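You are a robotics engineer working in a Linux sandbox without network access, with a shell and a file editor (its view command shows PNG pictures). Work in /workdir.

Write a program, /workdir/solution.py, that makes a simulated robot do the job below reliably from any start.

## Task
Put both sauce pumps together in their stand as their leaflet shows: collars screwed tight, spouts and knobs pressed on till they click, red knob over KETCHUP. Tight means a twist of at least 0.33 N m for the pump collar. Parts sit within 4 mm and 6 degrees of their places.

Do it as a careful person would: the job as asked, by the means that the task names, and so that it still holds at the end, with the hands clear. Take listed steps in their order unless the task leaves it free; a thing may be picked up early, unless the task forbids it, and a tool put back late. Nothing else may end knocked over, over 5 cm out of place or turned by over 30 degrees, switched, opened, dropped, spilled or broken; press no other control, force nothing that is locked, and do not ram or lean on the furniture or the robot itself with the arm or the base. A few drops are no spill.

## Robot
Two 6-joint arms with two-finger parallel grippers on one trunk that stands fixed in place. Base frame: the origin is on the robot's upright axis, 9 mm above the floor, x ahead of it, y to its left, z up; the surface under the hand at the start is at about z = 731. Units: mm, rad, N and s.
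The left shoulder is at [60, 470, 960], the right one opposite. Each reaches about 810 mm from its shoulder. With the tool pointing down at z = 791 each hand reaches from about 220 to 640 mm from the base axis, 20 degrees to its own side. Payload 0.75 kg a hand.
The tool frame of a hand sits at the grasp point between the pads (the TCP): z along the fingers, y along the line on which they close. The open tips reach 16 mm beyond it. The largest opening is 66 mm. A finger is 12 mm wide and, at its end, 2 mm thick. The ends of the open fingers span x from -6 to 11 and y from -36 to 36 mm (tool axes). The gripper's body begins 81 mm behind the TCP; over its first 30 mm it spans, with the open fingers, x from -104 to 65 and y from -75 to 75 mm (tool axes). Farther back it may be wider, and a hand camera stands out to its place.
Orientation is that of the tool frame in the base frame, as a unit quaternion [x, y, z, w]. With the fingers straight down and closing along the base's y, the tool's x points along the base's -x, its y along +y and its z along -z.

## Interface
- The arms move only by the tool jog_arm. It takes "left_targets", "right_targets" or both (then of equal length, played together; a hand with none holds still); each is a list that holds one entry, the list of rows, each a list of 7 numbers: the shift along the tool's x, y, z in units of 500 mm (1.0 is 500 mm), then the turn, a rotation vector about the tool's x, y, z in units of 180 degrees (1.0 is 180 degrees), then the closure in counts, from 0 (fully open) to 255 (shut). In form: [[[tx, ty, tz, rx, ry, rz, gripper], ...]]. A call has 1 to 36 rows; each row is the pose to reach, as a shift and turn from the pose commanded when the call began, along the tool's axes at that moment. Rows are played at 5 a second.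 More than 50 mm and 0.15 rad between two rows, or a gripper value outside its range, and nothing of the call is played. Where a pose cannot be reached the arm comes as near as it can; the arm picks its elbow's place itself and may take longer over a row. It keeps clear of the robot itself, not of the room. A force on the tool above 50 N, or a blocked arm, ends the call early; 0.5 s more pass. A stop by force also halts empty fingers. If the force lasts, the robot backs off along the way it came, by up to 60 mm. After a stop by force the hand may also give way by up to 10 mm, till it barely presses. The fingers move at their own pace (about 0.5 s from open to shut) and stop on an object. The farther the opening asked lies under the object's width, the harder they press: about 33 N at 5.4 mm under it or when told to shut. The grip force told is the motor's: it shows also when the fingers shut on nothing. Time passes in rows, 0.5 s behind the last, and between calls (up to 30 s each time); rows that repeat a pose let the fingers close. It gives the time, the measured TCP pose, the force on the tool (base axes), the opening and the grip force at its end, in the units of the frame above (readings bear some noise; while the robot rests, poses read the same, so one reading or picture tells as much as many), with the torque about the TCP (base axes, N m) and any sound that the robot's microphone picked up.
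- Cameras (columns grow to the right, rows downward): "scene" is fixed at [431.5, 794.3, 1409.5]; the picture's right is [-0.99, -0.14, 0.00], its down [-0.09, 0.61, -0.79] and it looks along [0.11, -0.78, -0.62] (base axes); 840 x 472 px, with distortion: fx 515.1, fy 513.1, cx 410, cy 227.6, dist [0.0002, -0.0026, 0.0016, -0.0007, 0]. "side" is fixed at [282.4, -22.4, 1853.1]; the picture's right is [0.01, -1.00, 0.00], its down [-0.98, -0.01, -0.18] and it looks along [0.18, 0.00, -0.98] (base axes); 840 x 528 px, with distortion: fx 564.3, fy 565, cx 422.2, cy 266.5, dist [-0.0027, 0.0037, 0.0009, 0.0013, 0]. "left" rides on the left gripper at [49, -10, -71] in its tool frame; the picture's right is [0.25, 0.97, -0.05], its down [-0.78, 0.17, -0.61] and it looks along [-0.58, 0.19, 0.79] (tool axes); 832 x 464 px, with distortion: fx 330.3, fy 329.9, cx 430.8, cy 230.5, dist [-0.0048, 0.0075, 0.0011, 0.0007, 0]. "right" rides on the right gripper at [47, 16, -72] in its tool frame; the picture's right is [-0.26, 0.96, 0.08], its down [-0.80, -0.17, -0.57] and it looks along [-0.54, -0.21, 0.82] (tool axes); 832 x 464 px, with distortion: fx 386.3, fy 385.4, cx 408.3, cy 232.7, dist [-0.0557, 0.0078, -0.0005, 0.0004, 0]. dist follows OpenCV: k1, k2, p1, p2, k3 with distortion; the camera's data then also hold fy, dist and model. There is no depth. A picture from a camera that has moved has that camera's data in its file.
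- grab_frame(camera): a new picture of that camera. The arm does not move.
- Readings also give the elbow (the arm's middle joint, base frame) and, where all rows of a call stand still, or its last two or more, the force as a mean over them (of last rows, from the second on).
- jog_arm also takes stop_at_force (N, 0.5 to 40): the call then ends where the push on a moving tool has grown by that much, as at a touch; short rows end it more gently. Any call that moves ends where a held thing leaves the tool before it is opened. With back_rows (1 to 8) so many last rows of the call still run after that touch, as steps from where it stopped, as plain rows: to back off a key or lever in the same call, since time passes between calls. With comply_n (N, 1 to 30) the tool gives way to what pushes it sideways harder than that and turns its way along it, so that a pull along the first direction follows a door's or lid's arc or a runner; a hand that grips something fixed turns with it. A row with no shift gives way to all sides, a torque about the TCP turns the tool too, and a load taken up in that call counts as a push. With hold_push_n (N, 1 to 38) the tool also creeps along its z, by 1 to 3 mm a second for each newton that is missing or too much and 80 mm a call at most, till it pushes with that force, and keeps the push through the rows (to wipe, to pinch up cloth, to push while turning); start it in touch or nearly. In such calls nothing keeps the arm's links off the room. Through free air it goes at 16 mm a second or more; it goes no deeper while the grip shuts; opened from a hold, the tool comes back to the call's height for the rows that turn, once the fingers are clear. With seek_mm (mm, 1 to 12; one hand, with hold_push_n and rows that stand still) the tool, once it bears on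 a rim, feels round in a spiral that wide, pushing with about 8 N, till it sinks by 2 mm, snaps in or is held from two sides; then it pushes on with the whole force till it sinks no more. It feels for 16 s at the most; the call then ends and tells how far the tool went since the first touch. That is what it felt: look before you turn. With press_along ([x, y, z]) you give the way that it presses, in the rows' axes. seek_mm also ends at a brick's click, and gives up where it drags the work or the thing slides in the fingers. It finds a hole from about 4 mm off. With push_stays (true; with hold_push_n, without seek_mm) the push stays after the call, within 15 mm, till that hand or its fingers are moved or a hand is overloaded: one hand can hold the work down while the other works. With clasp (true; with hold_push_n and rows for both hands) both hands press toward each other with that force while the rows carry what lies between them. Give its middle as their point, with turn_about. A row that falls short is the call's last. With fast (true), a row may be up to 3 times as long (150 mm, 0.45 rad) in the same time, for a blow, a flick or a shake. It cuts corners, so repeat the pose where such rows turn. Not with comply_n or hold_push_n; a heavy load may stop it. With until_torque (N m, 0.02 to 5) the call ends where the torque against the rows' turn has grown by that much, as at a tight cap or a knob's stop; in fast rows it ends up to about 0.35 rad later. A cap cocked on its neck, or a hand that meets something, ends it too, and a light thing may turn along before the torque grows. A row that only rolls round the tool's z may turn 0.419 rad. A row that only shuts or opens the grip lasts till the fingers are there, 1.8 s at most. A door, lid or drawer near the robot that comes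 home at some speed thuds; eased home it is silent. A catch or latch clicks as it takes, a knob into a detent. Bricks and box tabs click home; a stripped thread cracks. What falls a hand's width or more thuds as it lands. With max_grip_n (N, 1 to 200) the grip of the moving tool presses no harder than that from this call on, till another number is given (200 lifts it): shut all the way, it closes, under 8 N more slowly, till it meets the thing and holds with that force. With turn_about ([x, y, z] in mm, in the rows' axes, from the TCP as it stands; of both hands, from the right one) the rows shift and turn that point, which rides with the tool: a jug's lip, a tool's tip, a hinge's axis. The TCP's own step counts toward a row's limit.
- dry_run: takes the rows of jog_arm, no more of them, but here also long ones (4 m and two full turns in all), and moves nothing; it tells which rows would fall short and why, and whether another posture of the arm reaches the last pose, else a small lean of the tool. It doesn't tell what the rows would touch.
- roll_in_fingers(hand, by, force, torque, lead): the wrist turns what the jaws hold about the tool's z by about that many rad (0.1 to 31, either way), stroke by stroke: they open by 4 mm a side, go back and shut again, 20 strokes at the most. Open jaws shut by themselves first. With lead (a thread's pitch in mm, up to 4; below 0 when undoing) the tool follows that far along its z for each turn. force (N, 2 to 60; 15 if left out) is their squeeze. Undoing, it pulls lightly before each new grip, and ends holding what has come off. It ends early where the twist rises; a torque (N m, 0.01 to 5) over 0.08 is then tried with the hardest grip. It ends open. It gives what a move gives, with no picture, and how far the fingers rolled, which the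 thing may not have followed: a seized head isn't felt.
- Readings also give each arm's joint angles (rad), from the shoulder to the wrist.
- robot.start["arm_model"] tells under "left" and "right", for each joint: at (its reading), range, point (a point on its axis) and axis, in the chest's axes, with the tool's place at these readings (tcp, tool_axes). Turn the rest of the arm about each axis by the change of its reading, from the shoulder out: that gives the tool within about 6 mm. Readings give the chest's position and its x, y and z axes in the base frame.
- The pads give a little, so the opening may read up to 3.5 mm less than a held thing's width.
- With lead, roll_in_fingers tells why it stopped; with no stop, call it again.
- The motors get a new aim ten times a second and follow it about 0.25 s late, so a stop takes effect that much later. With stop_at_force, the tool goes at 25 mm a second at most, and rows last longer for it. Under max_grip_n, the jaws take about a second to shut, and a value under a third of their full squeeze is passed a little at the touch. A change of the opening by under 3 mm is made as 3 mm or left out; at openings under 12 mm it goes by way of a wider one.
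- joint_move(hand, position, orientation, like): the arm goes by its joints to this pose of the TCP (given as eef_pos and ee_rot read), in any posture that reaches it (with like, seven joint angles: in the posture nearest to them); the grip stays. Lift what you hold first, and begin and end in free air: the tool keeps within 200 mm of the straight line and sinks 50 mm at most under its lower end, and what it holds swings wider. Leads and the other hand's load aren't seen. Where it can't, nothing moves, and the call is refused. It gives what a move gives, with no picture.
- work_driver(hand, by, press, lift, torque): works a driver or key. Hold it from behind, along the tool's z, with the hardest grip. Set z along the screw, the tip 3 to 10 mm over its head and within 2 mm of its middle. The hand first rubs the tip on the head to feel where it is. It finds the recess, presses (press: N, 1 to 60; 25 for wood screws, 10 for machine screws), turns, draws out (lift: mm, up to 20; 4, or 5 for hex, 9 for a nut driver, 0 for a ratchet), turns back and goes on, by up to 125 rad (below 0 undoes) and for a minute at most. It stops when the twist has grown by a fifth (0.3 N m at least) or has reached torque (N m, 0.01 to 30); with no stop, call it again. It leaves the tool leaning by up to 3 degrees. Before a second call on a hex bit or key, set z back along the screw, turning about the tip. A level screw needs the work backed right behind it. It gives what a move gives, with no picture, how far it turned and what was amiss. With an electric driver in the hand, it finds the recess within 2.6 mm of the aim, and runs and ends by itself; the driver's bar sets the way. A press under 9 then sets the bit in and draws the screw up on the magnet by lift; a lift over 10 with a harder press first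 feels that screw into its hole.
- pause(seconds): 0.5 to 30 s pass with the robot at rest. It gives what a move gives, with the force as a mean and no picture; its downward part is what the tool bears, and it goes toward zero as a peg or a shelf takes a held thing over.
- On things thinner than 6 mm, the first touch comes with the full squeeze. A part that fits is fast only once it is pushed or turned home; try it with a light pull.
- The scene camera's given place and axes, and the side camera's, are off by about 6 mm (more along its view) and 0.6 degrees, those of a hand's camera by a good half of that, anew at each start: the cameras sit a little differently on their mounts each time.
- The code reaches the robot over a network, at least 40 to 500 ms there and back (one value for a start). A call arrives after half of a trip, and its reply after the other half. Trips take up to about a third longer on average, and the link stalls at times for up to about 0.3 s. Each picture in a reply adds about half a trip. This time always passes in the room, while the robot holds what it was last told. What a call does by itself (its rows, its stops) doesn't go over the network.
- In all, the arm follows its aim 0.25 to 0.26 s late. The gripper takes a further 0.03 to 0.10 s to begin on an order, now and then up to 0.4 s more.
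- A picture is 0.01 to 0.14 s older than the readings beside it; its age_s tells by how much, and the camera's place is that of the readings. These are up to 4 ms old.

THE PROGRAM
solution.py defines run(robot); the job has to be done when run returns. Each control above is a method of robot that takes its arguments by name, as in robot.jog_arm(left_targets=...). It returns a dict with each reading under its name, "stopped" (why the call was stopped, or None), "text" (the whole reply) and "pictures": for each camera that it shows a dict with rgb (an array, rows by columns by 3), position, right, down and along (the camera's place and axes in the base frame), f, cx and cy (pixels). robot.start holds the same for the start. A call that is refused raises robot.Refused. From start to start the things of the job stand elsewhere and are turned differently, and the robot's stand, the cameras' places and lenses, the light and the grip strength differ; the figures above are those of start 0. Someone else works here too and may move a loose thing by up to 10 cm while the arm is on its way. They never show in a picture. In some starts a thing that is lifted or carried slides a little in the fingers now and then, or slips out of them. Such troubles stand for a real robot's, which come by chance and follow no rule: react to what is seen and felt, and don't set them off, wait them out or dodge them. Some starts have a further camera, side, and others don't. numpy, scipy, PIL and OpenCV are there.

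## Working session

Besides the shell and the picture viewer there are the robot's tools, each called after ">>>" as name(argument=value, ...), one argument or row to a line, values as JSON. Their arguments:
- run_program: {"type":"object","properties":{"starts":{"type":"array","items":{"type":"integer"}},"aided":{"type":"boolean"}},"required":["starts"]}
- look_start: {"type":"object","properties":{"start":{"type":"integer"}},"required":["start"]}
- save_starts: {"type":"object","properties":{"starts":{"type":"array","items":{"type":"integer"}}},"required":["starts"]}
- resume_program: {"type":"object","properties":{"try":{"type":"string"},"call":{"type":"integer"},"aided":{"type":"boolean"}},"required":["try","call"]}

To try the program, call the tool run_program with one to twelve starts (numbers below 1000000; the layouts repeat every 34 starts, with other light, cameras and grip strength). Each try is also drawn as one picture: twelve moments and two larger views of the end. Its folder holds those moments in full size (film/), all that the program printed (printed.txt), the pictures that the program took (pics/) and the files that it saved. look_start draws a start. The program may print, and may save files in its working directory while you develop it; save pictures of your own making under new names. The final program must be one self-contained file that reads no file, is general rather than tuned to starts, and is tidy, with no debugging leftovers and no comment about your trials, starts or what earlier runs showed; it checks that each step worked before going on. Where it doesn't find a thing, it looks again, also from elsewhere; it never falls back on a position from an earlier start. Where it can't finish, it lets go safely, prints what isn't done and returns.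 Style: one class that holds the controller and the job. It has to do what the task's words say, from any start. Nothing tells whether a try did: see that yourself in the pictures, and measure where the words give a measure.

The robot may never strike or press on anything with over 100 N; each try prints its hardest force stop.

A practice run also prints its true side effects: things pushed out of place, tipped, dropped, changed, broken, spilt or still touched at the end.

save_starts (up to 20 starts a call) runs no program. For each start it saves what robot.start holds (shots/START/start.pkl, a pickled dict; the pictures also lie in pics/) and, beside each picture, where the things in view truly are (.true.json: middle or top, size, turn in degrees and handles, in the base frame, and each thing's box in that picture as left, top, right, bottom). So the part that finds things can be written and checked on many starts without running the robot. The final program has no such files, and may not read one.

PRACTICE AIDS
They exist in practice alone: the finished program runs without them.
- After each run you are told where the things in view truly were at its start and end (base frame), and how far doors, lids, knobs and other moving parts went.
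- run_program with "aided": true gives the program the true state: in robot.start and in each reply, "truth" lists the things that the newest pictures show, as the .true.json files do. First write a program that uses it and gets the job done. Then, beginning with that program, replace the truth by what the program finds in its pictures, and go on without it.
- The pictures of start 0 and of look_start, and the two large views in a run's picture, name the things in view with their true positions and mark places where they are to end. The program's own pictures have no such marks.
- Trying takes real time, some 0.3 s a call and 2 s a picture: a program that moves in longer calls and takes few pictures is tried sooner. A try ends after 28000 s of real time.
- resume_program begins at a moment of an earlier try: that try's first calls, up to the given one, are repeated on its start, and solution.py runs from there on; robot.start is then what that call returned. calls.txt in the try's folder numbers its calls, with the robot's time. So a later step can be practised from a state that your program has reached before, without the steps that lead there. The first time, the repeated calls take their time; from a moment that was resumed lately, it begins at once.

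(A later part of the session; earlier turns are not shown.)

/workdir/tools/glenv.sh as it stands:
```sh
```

>>> run_program(
  starts=[282,259,266,296,331,298,289,302,285,294,295,286],
)

```text
start 282: the program ran to its end; ended at 1821 s after 1024 calls; force stops 0; side effects: none; picture: runs/040_start282/film.png
truly, at the start (base frame, mm): drip pan middle [467.0, 265.0, 762.0], turned 88.0 degrees; drip grate middle [436.0, -100.0, 758.0], turned -98.0 degrees; pump barrel middle [551.0, 242.0, 801.0], turned -124.0 degrees; valve ball middle [608.0, 151.0, 763.0], turned -49.0 degrees; pump spring middle [441.0, 43.0, 779.0], turned -5.0 degrees; pump plunger middle [634.0, 387.0, 791.0], turned 148.0 degrees; sauce jar middle [673.0, 186.0, 800.0], turned 107.0 degrees; pump lid middle [662.0, 314.0, 767.0], turned 97.0 degrees; pump barrel middle [484.0, -212.0, 801.0], turned 33.0 degrees; valve ball middle [496.0, -133.0, 763.0], turned -90.0 degrees; pump spring middle [441.0, -342.0, 779.0], turned 94.0 degrees; pump plunger middle [580.0, -201.0, 791.0], turned 9.0 degrees; sauce jar middle [684.0, -183.0, 800.0], turned 104.0 degrees; pump lid middle [681.0, -305.0, 767.0], turned -99.0 degrees; pump collar middle [541.0, 175.0, 768.0], turned 154.0 degrees; pump spout middle [456.0, 374.0, 758.0], turned 68.0 degrees
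truly, at the end (base frame, mm): drip pan middle [516.0, 0.0, 770.0], turned 89.0 degrees; drip grate middle [514.0, 2.0, 775.0], turned -91.0 degrees; pump barrel middle [624.0, 52.0, 834.0], turned -92.0 degrees; valve ball middle [624.0, 52.0, 802.0], turned 87.0 degrees; pump spring middle [624.0, 52.0, 820.0], turned 64.0 degrees; pump plunger middle [625.0, 52.0, 878.0], turned 59.0 degrees; sauce jar middle [608.0, 51.0, 807.0], turned 88.0 degrees; pump lid middle [607.0, 52.0, 858.0], turned -92.0 degrees; pump barrel middle [621.0, -53.0, 834.0], turned -31.0 degrees; pump spring middle [621.0, -53.0, 820.0], turned 136.0 degrees; pump plunger middle [622.0, -53.0, 878.0], turned -35.0 degrees; sauce jar middle [605.0, -52.0, 807.0], turned 88.0 degrees; pump lid middle [605.0, -52.0, 858.0], turned -94.0 degrees; pump collar middle [625.0, 51.0, 870.0], turned -43.0 degrees; pump spout middle [550.0, 54.0, 883.0], turned -91.0 degrees; red pump knob middle [626.0, 53.0, 915.0], turned 69.0 degrees
Trouble: the right arm was stopped in row 6 (right hand): the held thing left the tool; t
Both pumps are put together.
calls 1024 time 1821 cpu 194 seated 20

start 259: the program ran to its end; ended at 1622 s after 991 calls; force stops 0; side effects: none; picture: runs/040_start259/film.png
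truly, at the start (base frame, mm): drip pan middle [436.0, 73.0, 756.0], turned 68.0 degrees; drip grate middle [437.0, -260.0, 757.0], turned 80.0 degrees; pump barrel middle [471.0, 192.0, 794.0], turned -6.0 degrees; valve ball middle [588.0, 237.0, 757.0], turned -82.0 degrees; pump spring middle [696.0, 352.0, 773.0], turned -151.0 degrees; pump plunger middle [531.0, 346.0, 784.0], turned 4.0 degrees; sauce jar middle [683.0, 164.0, 793.0], turned 70.0 degrees; pump lid middle [683.0, 278.0, 762.0], turned -85.0 degrees; pump barrel middle [558.0, -178.0, 794.0], turned 154.0 degrees; valve ball middle [499.0, -400.0, 748.0], turned 77.0 degrees; pump spring middle [443.0, -382.0, 773.0], turned 46.0 degrees; pump plunger middle [548.0, -261.0, 784.0], turned 158.0 degrees; sauce jar middle [638.0, -190.0, 793.0], turned -93.0 degrees; pump lid middle [635.0, -328.0, 762.0], turned -85.0 degrees; pump collar middle [523.0, 174.0, 762.0], turned -143.0 degrees; pump spout middle [596.0, 368.0, 756.0], turned 43.0 degrees
truly, at the end (base frame, mm): drip pan middle [504.0, -10.0, 764.0], turned 83.0 degrees; drip grate middle [503.0, -10.0, 769.0], turned 82.0 degrees; pump barrel middle [613.0, 30.0, 826.0], turned -35.0 degrees; valve ball middle [613.0, 30.0, 795.0], turned 19.0 degrees; pump spring middle [613.0, 30.0, 812.0], turned -153.0 degrees; pump plunger middle [613.0, 29.0, 869.0], turned -70.0 degrees; sauce jar middle [596.0, 31.0, 800.0], turned 81.0 degrees; pump lid middle [596.0, 32.0, 849.0], turned -99.0 degrees; pump barrel middle [599.0, -71.0, 826.0], turned 108.0 degrees; valve ball middle [599.0, -71.0, 795.0], turned -70.0 degrees; pump spring middle [599.0, -71.0, 812.0], turned 140.0 degrees; pump plunger middle [600.0, -72.0,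 869.0], turned 132.0 degrees; sauce jar middle [583.0, -68.0, 800.0], turned -99.0 degrees; pump lid middle [583.0, -68.0, 849.0], turned -100.0 degrees; pump collar middle [613.0, 29.0, 861.0], turned -52.0 degrees; pump spout middle [541.0, 40.0, 873.0], turned -97.0 degrees
Both pumps are put together.
calls 989 time 1622 cpu 189 seated 20

start 266: the program ran to its end; ended at 1939 s after 1190 calls; force stops 0; side effects: none; picture: runs/040_start266/film.png
truly, at the start (base frame, mm): drip pan middle [430.0, 243.0, 751.0], turned 94.0 degrees; drip grate middle [466.0, -273.0, 752.0], turned 94.0 degrees; pump barrel middle [422.0, -63.0, 791.0], turned -74.0 degrees; valve ball middle [501.0, 306.0, 752.0], turned -79.0 degrees; pump spring middle [491.0, 266.0, 769.0], turned 16.0 degrees; pump plunger middle [537.0, 246.0, 780.0], turned -121.0 degrees; sauce jar middle [632.0, 187.0, 789.0], turned 124.0 degrees; pump lid middle [622.0, 319.0, 756.0], turned 175.0 degrees; pump barrel middle [516.0, -160.0, 791.0], turned -96.0 degrees; valve ball middle [530.0, -328.0, 756.0], turned -86.0 degrees; pump spring middle [585.0, -241.0, 769.0], turned -80.0 degrees; pump plunger middle [461.0, -405.0, 780.0], turned 86.0 degrees; sauce jar middle [663.0, -175.0, 789.0], turned 111.0 degrees; pump lid middle [679.0, -354.0, 756.0], turned 63.0 degrees; pump collar middle [513.0, 164.0, 757.0], turned 97.0 degrees; pump spout middle [518.0, 336.0, 751.0], turned 171.0 degrees
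truly, at the end (base frame, mm): drip pan middle [498.0, -13.0, 759.0], turned 94.0 degrees; drip grate middle [499.0, -13.0, 764.0], turned 93.0 degrees; pump barrel middle [603.0, 48.0, 824.0], turned -25.0 degrees; valve ball middle [603.0, 48.0, 791.0], turned 55.0 degrees; pump spring middle [603.0, 48.0, 810.0], turned 78.0 degrees; pump plunger middle [603.0, 48.0, 869.0], turned 177.0 degrees; sauce jar middle [585.0, 48.0, 797.0], turned 93.0 degrees; pump lid middle [585.0, 48.0, 848.0], turned -88.0 degrees; pump barrel middle [608.0, -60.0, 824.0], turned -150.0 degrees; valve ball middle [608.0, -60.0, 791.0], turned 56.0 degrees; pump spring middle [608.0, -60.0, 810.0], turned -161.0 degrees; pump plunger middle [610.0, -59.0, 870.0], turned 128.0 degrees; sauce jar middle [592.0, -59.0, 797.0], turned 92.0 degrees; pump lid middle [591.0, -60.0, 848.0], turned -87.0 degrees; pump collar middle [602.0, 49.0, 861.0], turned 134.0 degrees; pump spout middle [526.0, 46.0, 874.0], turned -87.0 degrees
Trouble: the way to the spout is blocked
Trouble: the way to the spout is blocked
Both pumps are put together.
calls 1189 time 1939 cpu 242 seated 20

start 296: the program ran to its end; ended at 1595 s after 904 calls; force stops 0; side effects: none; picture: runs/040_start296/film.png
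truly, at the start (base frame, mm): drip pan middle [397.0, 225.0, 763.0], turned 96.0 degrees; drip grate middle [415.0, -262.0, 764.0], turned -95.0 degrees; pump barrel middle [526.0, 156.0, 802.0], turned -121.0 degrees; valve ball middle [389.0, 46.0, 764.0], turned 23.0 degrees; pump spring middle [427.0, 350.0, 780.0], turned 156.0 degrees; pump plunger middle [509.0, 197.0, 792.0], turned 86.0 degrees; sauce jar middle [613.0, 181.0, 801.0], turned -19.0 degrees; pump lid middle [605.0, 341.0, 768.0], turned -86.0 degrees; pump barrel middle [556.0, -180.0, 802.0], turned 9.0 degrees; valve ball middle [551.0, -287.0, 764.0], turned 5.0 degrees; pump spring middle [475.0, -381.0, 780.0], turned -90.0 degrees; pump plunger middle [432.0, -368.0, 792.0], turned 120.0 degrees; sauce jar middle [658.0, -207.0, 801.0], turned 17.0 degrees; pump lid middle [668.0, -344.0, 768.0], turned 160.0 degrees; pump collar middle [474.0, 149.0, 769.0], turned 35.0 degrees; pump spout middle [484.0, 333.0, 763.0], turned -105.0 degrees
truly, at the end (base frame, mm): drip pan middle [472.0, -18.0, 771.0], turned 95.0 degrees; drip grate middle [473.0, -18.0, 776.0], turned -86.0 degrees; pump barrel middle [573.0, 44.0, 835.0], turned -89.0 degrees; valve ball middle [573.0, 44.0, 803.0], turned -64.0 degrees; pump spring middle [573.0, 44.0, 821.0], turned -156.0 degrees; pump plunger middle [573.0, 44.0, 880.0], turned 115.0 degrees; sauce jar middle [555.0, 43.0, 808.0], turned -86.0 degrees; pump lid middle [555.0, 43.0, 859.0], turned -87.0 degrees; pump barrel middle [583.0, -61.0, 835.0], turned 9.0 degrees; valve ball middle [583.0, -61.0, 803.0], turned 91.0 degrees; pump spring middle [583.0, -61.0, 821.0], turned -147.0 degrees; pump plunger middle [582.0, -61.0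, 879.0], turned -174.0 degrees; sauce jar middle [565.0, -62.0, 808.0], turned 93.0 degrees; pump lid middle [564.0, -62.0, 859.0], turned -88.0 degrees; pump collar middle [572.0, 44.0, 872.0], turned -93.0 degrees; pump spout middle [498.0, 39.0, 884.0], turned -85.0 degrees
Both pumps are put together.
calls 903 time 1595 cpu 175 seated 20

start 331: the program ran to its end; ended at 1856 s after 924 calls; force stops 0; side effects: none; picture: runs/040_start331/film.png
truly, at the start (base frame, mm): drip pan middle [402.0, 279.0, 752.0], turned 94.0 degrees; drip grate middle [420.0, -250.0, 753.0], turned 86.0 degrees; pump barrel middle [530.0, 199.0, 792.0], turned -49.0 degrees; valve ball middle [426.0, 149.0, 753.0], turned -10.0 degrees; pump spring middle [499.0, 310.0, 770.0], turned -159.0 degrees; pump plunger middle [394.0, 9.0, 781.0], turned -137.0 degrees; sauce jar middle [622.0, 225.0, 790.0], turned -85.0 degrees; pump lid middle [590.0, 355.0, 758.0], turned -35.0 degrees; pump barrel middle [553.0, -145.0, 792.0], turned -65.0 degrees; valve ball middle [477.0, -117.0, 753.0], turned -65.0 degrees; pump spring middle [509.0, -276.0, 770.0], turned -48.0 degrees; pump plunger middle [471.0, -360.0, 781.0], turned 28.0 degrees; sauce jar middle [643.0, -173.0, 790.0], turned 121.0 degrees; pump lid middle [639.0, -306.0, 758.0], turned -52.0 degrees; pump collar middle [475.0, 213.0, 758.0], turned 42.0 degrees; pump spout middle [494.0, 394.0, 773.0], turned -86.0 degrees
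truly, at the end (base frame, mm): drip pan middle [468.0, 21.0, 760.0], turned 94.0 degrees; drip grate middle [468.0, 21.0, 765.0], turned 94.0 degrees; pump barrel middle [574.0, 82.0, 825.0], turned -52.0 degrees; valve ball middle [574.0, 82.0, 793.0], turned -50.0 degrees; pump spring middle [574.0, 82.0, 811.0], turned 177.0 degrees; pump plunger middle [574.0, 81.0, 871.0], turned -103.0 degrees; sauce jar middle [556.0, 82.0, 798.0], turned -88.0 degrees; pump lid middle [556.0, 82.0, 850.0], turned -89.0 degrees; pump barrel middle [580.0, -24.0, 825.0], turned -100.0 degrees; valve ball middle [580.0, -24.0, 793.0], turned -153.0 degrees; pump spring middle [580.0, -24.0, 811.0], turned 37.0 degrees; pump plunger middle [580.0, -24.0, 871.0], turned 9.0 degrees; sauce jar middle [563.0, -25.0, 798.0], turned 92.0 degrees; pump lid middle [562.0, -25.0, 850.0], turned -89.0 degrees; pump collar middle [574.0, 82.0, 863.0], turned 108.0 degrees; pump spout middle [497.0, 80.0, 876.0], turned -87.0 degrees
Trouble: the spout is not in the grip
Both pumps are put together.
calls 924 time 1855 cpu 191 seated 20

start 298: the program ran to its end; ended at 1716 s after 973 calls; force stops 0; side effects: none; picture: runs/040_start298/film.png
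truly, at the start (base frame, mm): drip pan middle [400.0, 195.0, 757.0], turned 95.0 degrees; drip grate middle [444.0, -304.0, 758.0], turned 87.0 degrees; pump barrel middle [524.0, 120.0, 796.0], turned -70.0 degrees; valve ball middle [520.0, 280.0, 758.0], turned -102.0 degrees; pump spring middle [510.0, 218.0, 774.0], turned 176.0 degrees; pump plunger middle [518.0, 181.0, 785.0], turned 93.0 degrees; sauce jar middle [614.0, 146.0, 794.0], turned -146.0 degrees; pump lid middle [616.0, 272.0, 763.0], turned 94.0 degrees; pump barrel middle [397.0, 8.0, 796.0], turned -111.0 degrees; valve ball middle [395.0, -242.0, 749.0], turned -91.0 degrees; pump spring middle [500.0, -306.0, 774.0], turned 82.0 degrees; pump plunger middle [428.0, -431.0, 785.0], turned 124.0 degrees; sauce jar middle [625.0, -243.0, 794.0], turned -81.0 degrees; pump lid middle [653.0, -370.0, 763.0], turned -156.0 degrees; pump collar middle [472.0, 114.0, 763.0], turned -95.0 degrees; pump spout middle [498.0, 341.0, 757.0], turned -20.0 degrees
truly, at the end (base frame, mm): drip pan middle [469.0, -49.0, 765.0], turned -85.0 degrees; drip grate middle [469.0, -48.0, 770.0], turned -86.0 degrees; pump barrel middle [571.0, 9.0, 828.0], turned -34.0 degrees; valve ball middle [571.0, 9.0, 796.0], turned -36.0 degrees; pump spring middle [571.0, 9.0, 814.0], turned -126.0 degrees; pump plunger middle [569.0, 8.0, 871.0], turned 28.0 degrees; sauce jar middle [553.0, 8.0, 802.0], turned -87.0 degrees; pump lid middle [553.0, 8.0, 851.0], turned -88.0 degrees; pump barrel middle [580.0, -92.0, 828.0], turned -136.0 degrees; valve ball middle [580.0, -92.0, 796.0], turned -104.0 degrees; pump plunger middle [580.0, -92.0, 872.0], turned -70.0 degrees; sauce jar middle [562.0, -93.0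, 802.0], turned -87.0 degrees; pump lid middle [562.0, -93.0, 851.0], turned -88.0 degrees; pump collar middle [570.0, 9.0, 864.0], turned -21.0 degrees; pump spout middle [496.0, 5.0, 876.0], turned -86.0 degrees; red pump knob middle [568.0, 7.0, 907.0], turned 128.0 degrees
Trouble: the jar is not in the grip
Trouble: the jar is not in the grip
Both pumps are put together.
calls 973 time 1716 cpu 184 seated 20

start 289: the program ran to its end; ended at 1679 s after 948 calls; force stops 0; side effects: none; picture: runs/040_start289/film.png
truly, at the start (base frame, mm): drip pan middle [453.0, 176.0, 760.0], turned 91.0 degrees; drip grate middle [465.0, -318.0, 761.0], turned 91.0 degrees; pump barrel middle [571.0, 95.0, 798.0], turned 151.0 degrees; valve ball middle [510.0, 233.0, 765.0], turned -89.0 degrees; pump spring middle [549.0, 215.0, 777.0], turned 24.0 degrees; pump plunger middle [433.0, 61.0, 788.0], turned -4.0 degrees; sauce jar middle [668.0, 114.0, 797.0], turned 97.0 degrees; pump lid middle [645.0, 255.0, 765.0], turned -78.0 degrees; pump barrel middle [578.0, -231.0, 798.0], turned 17.0 degrees; valve ball middle [509.0, -374.0, 761.0], turned 106.0 degrees; pump spring middle [596.0, -327.0, 777.0], turned -2.0 degrees; pump plunger middle [438.0, -202.0, 788.0], turned -39.0 degrees; sauce jar middle [663.0, -264.0, 797.0], turned 18.0 degrees; pump lid middle [664.0, -394.0, 765.0], turned 84.0 degrees; pump collar middle [513.0, 91.0, 766.0], turned -146.0 degrees; pump spout middle [505.0, 304.0, 759.0], turned 106.0 degrees
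truly, at the end (base frame, mm): drip pan middle [506.0, -69.0, 768.0], turned 91.0 degrees; drip grate middle [507.0, -70.0, 772.0], turned 91.0 degrees; pump barrel middle [609.0, -19.0, 830.0], turned -177.0 degrees; valve ball middle [609.0, -19.0, 799.0], turned -145.0 degrees; pump spring middle [609.0, -19.0, 816.0], turned -15.0 degrees; pump plunger middle [609.0, -18.0, 873.0], turned 5.0 degrees; sauce jar middle [591.0, -18.0, 804.0], turned 90.0 degrees; pump lid middle [592.0, -18.0, 853.0], turned -91.0 degrees; pump barrel middle [608.0, -120.0, 830.0], turned 10.0 degrees; valve ball middle [608.0, -120.0, 799.0], turned 132.0 degrees; pump spring middle [608.0, -120.0, 816.0], turned 49.0 degrees; pump plunger middle [609.0, -120.0, 873.0], turned -89.0 degrees; sauce jar middle [593.0, -120.0, 804.0], turned 91.0 degrees; pump lid middle [591.0, -121.0, 853.0], turned -89.0 degrees; pump collar middle [608.0, -19.0, 865.0], turned -5.0 degrees; pump spout middle [536.0, -18.0, 877.0], turned -90.0 degrees
Trouble: something lies in the way of the plunger
Both pumps are put together.
calls 944 time 1678 cpu 182 seated 20

start 302: the program ran to its end; ended at 1434 s after 840 calls; force stops 0; side effects: none; picture: runs/040_start302/film.png
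truly, at the start (base frame, mm): drip pan middle [381.0, 318.0, 760.0], turned -90.0 degrees; drip grate middle [427.0, -283.0, 761.0], turned 96.0 degrees; pump barrel middle [368.0, 76.0, 800.0], turned -36.0 degrees; valve ball middle [411.0, 442.0, 761.0], turned -6.0 degrees; pump spring middle [538.0, -137.0, 778.0], turned -128.0 degrees; pump plunger middle [505.0, 303.0, 789.0], turned -60.0 degrees; sauce jar middle [586.0, 262.0, 798.0], turned -173.0 degrees; pump lid middle [589.0, 439.0, 765.0], turned 116.0 degrees; pump barrel middle [384.0, -3.0, 800.0], turned 24.0 degrees; valve ball middle [393.0, -121.0, 761.0], turned 71.0 degrees; pump spring middle [564.0, -210.0, 778.0], turned 79.0 degrees; pump plunger middle [455.0, 379.0, 789.0], turned 10.0 degrees; sauce jar middle [634.0, -124.0, 798.0], turned 85.0 degrees; pump lid middle [638.0, -264.0, 765.0], turned -36.0 degrees; pump collar middle [448.0, 234.0, 766.0], turned 47.0 degrees; pump spout middle [472.0, 433.0, 781.0], turned -86.0 degrees
truly, at the end (base frame, mm): drip pan middle [452.0, 62.0, 768.0], turned -86.0 degrees; drip grate middle [451.0, 64.0, 773.0], turned 94.0 degrees; pump barrel middle [555.0, 123.0, 833.0], turned -13.0 degrees; valve ball middle [555.0, 123.0, 800.0], turned -30.0 degrees; pump spring middle [555.0, 124.0, 819.0], turned -148.0 degrees; pump plunger middle [565.0, 17.0, 878.0], turned -7.0 degrees; sauce jar middle [538.0, 123.0, 806.0], turned 93.0 degrees; pump lid middle [538.0, 123.0, 857.0], turned -88.0 degrees; pump barrel middle [564.0, 17.0, 833.0], turned -4.0 degrees; valve ball middle [564.0, 17.0, 800.0], turned -174.0 degrees; pump spring middle [564.0, 17.0, 819.0], turned 170.0 degrees; pump plunger middle [556.0, 124.0,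 878.0], turned -50.0 degrees; sauce jar middle [547.0, 17.0, 806.0], turned 93.0 degrees; pump lid middle [547.0, 17.0, 857.0], turned -87.0 degrees; pump collar middle [555.0, 124.0, 870.0], turned 172.0 degrees; pump spout middle [479.0, 121.0, 883.0], turned -86.0 degrees
Both pumps are put together.
calls 840 time 1434 cpu 182 seated 20

start 285: the program ran to its end; ended at 1579 s after 902 calls; force stops 0; side effects: none; picture: runs/040_start285/film.png
truly, at the start (base frame, mm): drip pan middle [397.0, 197.0, 761.0], turned 79.0 degrees; drip grate middle [402.0, -297.0, 763.0], turned -95.0 degrees; pump barrel middle [482.0, 115.0, 801.0], turned -156.0 degrees; valve ball middle [494.0, 316.0, 763.0], turned 93.0 degrees; pump spring middle [558.0, 244.0, 779.0], turned -151.0 degrees; pump plunger middle [554.0, 181.0, 790.0], turned 86.0 degrees; sauce jar middle [624.0, 139.0, 799.0], turned -148.0 degrees; pump lid middle [654.0, 275.0, 767.0], turned -92.0 degrees; pump barrel middle [476.0, -186.0, 801.0], turned -24.0 degrees; valve ball middle [451.0, -236.0, 763.0], turned 166.0 degrees; pump spring middle [440.0, -368.0, 779.0], turned 139.0 degrees; pump plunger middle [474.0, -408.0, 790.0], turned -7.0 degrees; sauce jar middle [635.0, -239.0, 799.0], turned 173.0 degrees; pump lid middle [604.0, -404.0, 767.0], turned 179.0 degrees; pump collar middle [378.0, -16.0, 766.0], turned -174.0 degrees; pump spout middle [565.0, 336.0, 757.0], turned 4.0 degrees
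truly, at the end (base frame, mm): drip pan middle [468.0, -45.0, 769.0], turned -94.0 degrees; drip grate middle [468.0, -45.0, 774.0], turned -93.0 degrees; pump barrel middle [577.0, -1.0, 834.0], turned -170.0 degrees; valve ball middle [577.0, -1.0, 801.0], turned 64.0 degrees; pump spring middle [577.0, -1.0, 820.0], turned -118.0 degrees; pump plunger middle [576.0, -1.0, 878.0], turned 124.0 degrees; sauce jar middle [560.0, 2.0, 807.0], turned -95.0 degrees; pump lid middle [560.0, 1.0, 858.0], turned -94.0 degrees; pump barrel middle [571.0, -105.0, 834.0], turned -35.0 degrees; valve ball middle [571.0, -105.0, 801.0], turned 85.0 degrees; pump spring middle [571.0, -105.0, 820.0], turned -158.0 degrees; pump plunger middle [571.0, -105.0, 879.0], turned 49.0 degrees; sauce jar middle [554.0, -103.0, 807.0], turned -96.0 degrees; pump lid middle [553.0, -104.0, 858.0], turned -96.0 degrees; pump collar middle [577.0, 0.0, 870.0], turned -138.0 degrees; pump spout middle [502.0, 6.0, 883.0], turned -95.0 degrees
Trouble: the pan is not in the grip
Trouble: the lid has moved
Both pumps are put together.
calls 901 time 1579 cpu 192 seated 20

start 294: the program ran to its end; ended at 1724 s after 1067 calls; force stops 0; side effects: none; picture: runs/040_start294/film.png
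truly, at the start (base frame, mm): drip pan middle [448.0, 210.0, 751.0], turned -93.0 degrees; drip grate middle [454.0, -288.0, 752.0], turned 91.0 degrees; pump barrel middle [422.0, 82.0, 789.0], turned 135.0 degrees; valve ball middle [560.0, 157.0, 752.0], turned 126.0 degrees; pump spring middle [490.0, 125.0, 768.0], turned -29.0 degrees; pump plunger middle [441.0, 329.0, 778.0], turned -33.0 degrees; sauce jar middle [637.0, 162.0, 787.0], turned 30.0 degrees; pump lid middle [635.0, 295.0, 756.0], turned 107.0 degrees; pump barrel middle [424.0, -133.0, 789.0], turned 122.0 degrees; valve ball middle [518.0, -326.0, 752.0], turned 151.0 degrees; pump spring middle [559.0, -166.0, 768.0], turned -28.0 degrees; pump plunger middle [551.0, -383.0, 778.0], turned 110.0 degrees; sauce jar middle [639.0, -216.0, 787.0], turned -6.0 degrees; pump lid middle [677.0, -342.0, 756.0], turned -174.0 degrees; pump collar middle [415.0, 6.0, 757.0], turned 25.0 degrees; pump spout middle [522.0, 337.0, 751.0], turned 2.0 degrees
truly, at the end (base frame, mm): drip pan middle [505.0, -45.0, 758.0], turned -85.0 degrees; drip grate middle [503.0, -44.0, 763.0], turned 95.0 degrees; pump barrel middle [605.0, 16.0, 821.0], turned 65.0 degrees; valve ball middle [605.0, 16.0, 789.0], turned 128.0 degrees; pump spring middle [604.0, 15.0, 807.0], turned 38.0 degrees; pump plunger middle [604.0, 15.0, 865.0], turned -49.0 degrees; sauce jar middle [587.0, 15.0, 795.0], turned 93.0 degrees; pump lid middle [587.0, 15.0, 844.0], turned -88.0 degrees; pump barrel middle [612.0, -84.0, 821.0], turned -135.0 degrees; valve ball middle [612.0, -84.0, 789.0], turned -122.0 degrees; pump spring middle [612.0, -84.0, 807.0], turned 18.0 degrees; pump plunger middle [612.0, -85.0,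 867.0], turned 153.0 degrees; sauce jar middle [596.0, -86.0, 795.0], turned 93.0 degrees; pump lid middle [596.0, -85.0, 844.0], turned -88.0 degrees; pump collar middle [604.0, 16.0, 856.0], turned 12.0 degrees; pump spout middle [523.0, 338.0, 751.0], turned 2.0 degrees
Trouble: the plunger has moved
Trouble: the plunger is not in its place
dev limit
calls 1067 time 1724 cpu 194 seated 16

start 295: the program ran to its end; ended at 1919 s after 913 calls; force stops 0; side effects: none; picture: runs/040_start295/film.png
truly, at the start (base frame, mm): drip pan middle [428.0, 220.0, 751.0], turned -99.0 degrees; drip grate middle [366.0, -328.0, 752.0], turned -34.0 degrees; pump barrel middle [541.0, 143.0, 790.0], turned 23.0 degrees; valve ball middle [485.0, 276.0, 752.0], turned 108.0 degrees; pump spring middle [557.0, 236.0, 768.0], turned 38.0 degrees; pump plunger middle [477.0, 137.0, 779.0], turned 8.0 degrees; sauce jar middle [635.0, 155.0, 788.0], turned -75.0 degrees; pump lid middle [638.0, 305.0, 757.0], turned 105.0 degrees; pump barrel middle [517.0, -185.0, 790.0], turned -175.0 degrees; valve ball middle [472.0, -293.0, 752.0], turned 51.0 degrees; pump spring middle [441.0, -273.0, 768.0], turned -159.0 degrees; pump plunger middle [512.0, -246.0, 779.0], turned -90.0 degrees; sauce jar middle [612.0, -229.0, 788.0], turned 79.0 degrees; pump lid middle [600.0, -347.0, 757.0], turned -165.0 degrees; pump collar middle [376.0, 67.0, 755.0], turned 52.0 degrees; pump spout middle [544.0, 327.0, 751.0], turned -106.0 degrees
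truly, at the end (base frame, mm): drip pan middle [460.0, -17.0, 759.0], turned -94.0 degrees; drip grate middle [459.0, -18.0, 764.0], turned 86.0 degrees; pump barrel middle [570.0, 25.0, 822.0], turned 73.0 degrees; valve ball middle [570.0, 25.0, 790.0], turned -32.0 degrees; pump spring middle [570.0, 25.0, 808.0], turned -4.0 degrees; pump plunger middle [570.0, 27.0, 865.0], turned -51.0 degrees; sauce jar middle [552.0, 28.0, 796.0], turned -97.0 degrees; pump lid middle [553.0, 28.0, 845.0], turned -96.0 degrees; pump barrel middle [560.0, -75.0, 822.0], turned -147.0 degrees; valve ball middle [560.0, -75.0, 790.0], turned 134.0 degrees; pump spring middle [561.0, -75.0, 808.0], turned -112.0 degrees; pump plunger middle [561.0, -75.0, 866.0], turned -85.0 degrees; sauce jar middle [544.0, -74.0, 796.0], turned 84.0 degrees; pump lid middle [543.0, -73.0, 845.0], turned -97.0 degrees; pump collar middle [570.0, 26.0, 857.0], turned -130.0 degrees; pump spout middle [497.0, 34.0, 870.0], turned -95.0 degrees
Both pumps are put together.
calls 913 time 1919 cpu 187 seated 20

start 286: the program ran to its end; ended at 1415 s after 894 calls; force stops 0; side effects: none; picture: runs/040_start286/film.png
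truly, at the start (base frame, mm): drip pan middle [370.0, 161.0, 754.0], turned 87.0 degrees; drip grate middle [446.0, -303.0, 755.0], turned 86.0 degrees; pump barrel middle [521.0, 110.0, 792.0], turned 46.0 degrees; valve ball middle [444.0, 67.0, 755.0], turned -177.0 degrees; pump spring middle [433.0, 202.0, 771.0], turned -6.0 degrees; pump plunger middle [515.0, 170.0, 782.0], turned 123.0 degrees; sauce jar middle [600.0, 145.0, 791.0], turned -160.0 degrees; pump lid middle [601.0, 258.0, 759.0], turned 110.0 degrees; pump barrel middle [407.0, -155.0, 792.0], turned -76.0 degrees; valve ball middle [491.0, -494.0, 745.0], turned 47.0 degrees; pump spring middle [548.0, -354.0, 771.0], turned 38.0 degrees; pump plunger middle [498.0, -396.0, 782.0], turned -70.0 degrees; sauce jar middle [632.0, -239.0, 791.0], turned 159.0 degrees; pump lid middle [635.0, -365.0, 759.0], turned 87.0 degrees; pump collar middle [445.0, 121.0, 760.0], turned -16.0 degrees; pump spout middle [484.0, 295.0, 774.0], turned -85.0 degrees
truly, at the end (base frame, mm): drip pan middle [465.0, -62.0, 761.0], turned 95.0 degrees; drip grate middle [465.0, -62.0, 766.0], turned 96.0 degrees; pump barrel middle [565.0, -2.0, 824.0], turned 86.0 degrees; valve ball middle [565.0, -2.0, 793.0], turned 35.0 degrees; pump spring middle [566.0, -2.0, 810.0], turned -65.0 degrees; pump plunger middle [566.0, -3.0, 868.0], turned 178.0 degrees; sauce jar middle [549.0, -3.0, 798.0], turned -87.0 degrees; pump lid middle [549.0, -3.0, 848.0], turned -88.0 degrees; valve ball middle [574.0, -102.0, 793.0], turned 94.0 degrees; pump spring middle [575.0, -102.0, 810.0], turned 9.0 degrees; pump plunger middle [574.0, -101.0, 868.0], turned -80.0 degrees; sauce jar middle [558.0, -103.0,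 798.0], turned 93.0 degrees; pump lid middle [557.0, -103.0, 848.0], turned -87.0 degrees; pump collar middle [566.0, -2.0, 860.0], turned -36.0 degrees; pump spout middle [492.0, -5.0, 872.0], turned -87.0 degrees; red pump knob middle [567.0, -3.0, 903.0], turned 100.0 degrees
Trouble: the lid has moved
Both pumps are put together.
calls 892 time 1415 cpu 187 seated 20
```

```bash
cd /workdir && . tools/env.sh; ls; ls tries 2>/dev/null | tail -20; cat tools/env.sh
```

```text
bak
boot
build
code
code_bak1
data
dev.json
pics
runs
shots
solution.py
src
start0
tools
v
. /workdir/tools/glenv.sh
export LP_NUM_THREADS=0 OPENBLAS_NUM_THREADS=1 MALLOC_MMAP_THRESHOLD_=1000000000 MALLOC_TRIM_THRESHOLD_=1000000000
bgrun(){ python -c "import subprocess,sys;subprocess.Popen(sys.argv[2:],stdout=open(sys.argv[1],'w'),stderr=subprocess.STDOUT,stdin=subprocess.DEVNULL,start_new_session=True,preexec_fn=lambda:__import__('os').nice(15))" "$@"; }
waittrain(){ for i in $(seq 1 114); do pgrep -f "python3.13 tools/train.py" >/dev/null || break; sleep 5; done; }
train2(){ rm -f /dev/shm/n*.bin; bgrun /tmp/train11.log python tools/train.py "$@"; sleep 3; bgrun /tmp/train12.log python tools/train.py "$@"; }
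export PYTHONPATH=$PYTHONPATH:/workdir/tools:/workdir/build
tr_(){ awk -v a=$2 -v b=$3 '$1>=a && $1<=b' $(python -c "import view;print(view.folder('$1'))")/trace.txt | grep -v " trace \|  -> (\[" | sed -E 's/ +/ /g;s/\[ /[/g;s/^ ?([0-9]+) [0-9.]+/\1/;s/ \([0-9.]+s\)//;s/ left / L /;s/ right / R /' | cut -c1-${4:-150}; }
ts_(){ tr_ $1 $2 $3 200 | grep -v "^[0-9]* travel\|^[0-9]* watch\|^[0-9]* find .* 0.00 \|^[0-9]* approach \| withdraw \|^[0-9]* -> \|^[0-9]* carry\|^[0-9]* choose" | awk '/glide/{sub(/\] \[[^]]*\] F/,"] F");sub(/Mz [^ ]* /,"")} {print}' | cut -c1-${4:-130}; }
mock_(){ for n in "$@"; do echo "$n: $(python tools/mock.py $n 2>&1 | uniq -c | tr -s ' ' | sed 's/^ 1 //;s/Both pumps.*/OK/' | tr '\n' ' ' | cut -c1-260)"; done; }
```

```bash
cd /workdir && . tools/env.sh; tail -5 /tmp/audit1.log; wc -l /tmp/audit1.log; awk '{print $1,$2}' /tmp/audit1.log | sort | uniq -c; ps aux | grep python | head
```

```text
lid direct [ 72. 324.   9.] [-0. -0.  1.] 0.1 0.2s
lid via [  56. -232.    9.] [-0. -0.  1.] 0.0 0.3s
ball direct x push [-148. -186.    7.] [ 0.1 -1.  -0.2] 0.0 20.9s
jar direct x [ 21. -90. 130.] [ 0. -0.  1.] 0.2 0.6s
plunger via x push [  50. -158.    6.] [-1.   0.3 -0.1] 0.3 77.4s
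378 /tmp/audit1.log
      5 ball FAIL
     10 ball direct
     18 barrel direct
      5 barrel via
     16 collar direct
      7 collar via
     24 grate direct
      7 grate via
     10 jar FAIL
     57 jar direct
      4 jar via
     14 knob direct
      5 knob via
     34 lid direct
     41 lid via
     26 pan direct
      6 pan via
      1 plunger FAIL
     12 plunger direct
      6 plunger via
     27 spout direct
     23 spout via
      2 spring FAIL
     17 spring direct
      1 spring via
agent    17458  0.0  0.0   4320  2672 ?        S    18:39   0:00 grep python
```

```bash
cd /workdir && . tools/env.sh; grep FAIL /tmp/audit1.log; ls runs | tail -14; ls runs/040_start294 | head -50; cat runs/040_start294/printed.txt | tail -30
```

```text
spring FAIL x push x x x x x [ 65. -74.  90.] [ 0.2  1.  -0.1] 0.6 637.7s
jar FAIL x push push push push push push [ 63.  59. 127.] [0.3 0.1 0.9] 1.1 36.8s
ball FAIL x push push rm:knob push push push [-83. 291.   7.] [-0.5  0.4 -0.8] 0.1 105.0s
jar FAIL x push push rm:barrel push rm:knob push [ -1.  53. 130.] [-0.  0. -1.] 0.1 21.1s
spring FAIL x push x x x x x [ 48. -72. 112.] [-0.6 -0.8  0. ] 0.2 359.6s
ball FAIL x push push push push push push [ 42. 139.   8.] [ 0.7 -0.7 -0.3] 0.0 75.1s
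jar FAIL x push push push push push push [ 94. 137.  53.] [ 1.   0.1 -0. ] 0.5 29.8s
jar FAIL x push push rm:spring push push push [  84. -155.   50.] [-1.  0.  0.] 0.3 37.1s
ball FAIL x push x x x x x [ 56. -57.  92.] [-0.9 -0.1  0.3] 0.1 101.4s
plunger FAIL x x x x x x x [ 65. -27.  54.] [-0.2 -0.2 -0.9] 0.6 311.6s
jar FAIL x x push push x rm:knob rm:collar [   1. -183.   66.] [-0.1 -0.5 -0.9] 0.3 21.6s
ball FAIL x push push push push push push [  -6. -326.    7.] [ 0.1 -1.  -0.2] 0.0 73.4s
jar FAIL x x push push push push push [114. 190.  59.] [ 1.  -0.1 -0.3] 0.4 24.1s
jar FAIL x push push push push push push [ 52. 238.  54.] [-1.   0.1  0.1] 0.1 27.0s
jar FAIL x push push rm:spring rm:knob push push [  18. -185.   52.] [ 0.1 -0.  -1. ] 0.0 22.0s
jar FAIL x push push push push push push [ 105. -102.   52.] [-1.   0.1  0. ] 0.4 23.7s
ball FAIL x push push push push push push [ -63. -152.    7.] [ 0.6  0.1 -0.8] 0.0 70.8s
jar FAIL x push push rm:lid push push x [  24. -164.   60.] [ 0.  -0.4 -0.9] 0.4 15.7s
038_start262
039_start262
040_start259
040_start266
040_start282
040_start285
040_start286
040_start289
040_start294
040_start295
040_start296
040_start298
040_start302
040_start331
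calls.pkl
calls.txt
code.py.txt
film
film.png
looks.pkl
pics
printed.txt
solution.py
state_0022_pick.pkl
state_0022_put_in.pkl
state_0030_insert.pkl
state_0045_pick.pkl
state_0045_put_in.pkl
state_0054_insert.pkl
state_0077_pick.pkl
state_0077_put_in.pkl
state_0086_insert.pkl
state_0111_pick.pkl
state_0111_put_in.pkl
state_0120_insert.pkl
state_0139_pick.pkl
state_0139_put_in.pkl
state_0149_set_down.pkl
state_0157_pick.pkl
state_0168_insert.pkl
state_0191_pick.pkl
state_0191_put_in.pkl
state_0199_insert.pkl
state_0217_pick.pkl
state_0217_put_in.pkl
state_0226_insert.pkl
state_0244_pick.pkl
state_0244_put_in.pkl
state_0252_insert.pkl
state_0268_pick.pkl
state_0268_put_in.pkl
state_0277_insert.pkl
state_0293_pick.pkl
state_0293_put_in.pkl
state_0301_insert.pkl
state_0318_pick.pkl
state_0318_put_in.pkl
state_0326_insert.pkl
state_0344_pick.pkl
state_0344_put_in.pkl
state_0352_insert.pkl
state_0376_pick.pkl
state_0376_put_in.pkl
state_0388_insert.pkl
Trouble: the plunger has moved
Trouble: the plunger is not in its place
dev limit
calls 1067 time 1724 cpu 194 seated 16
```

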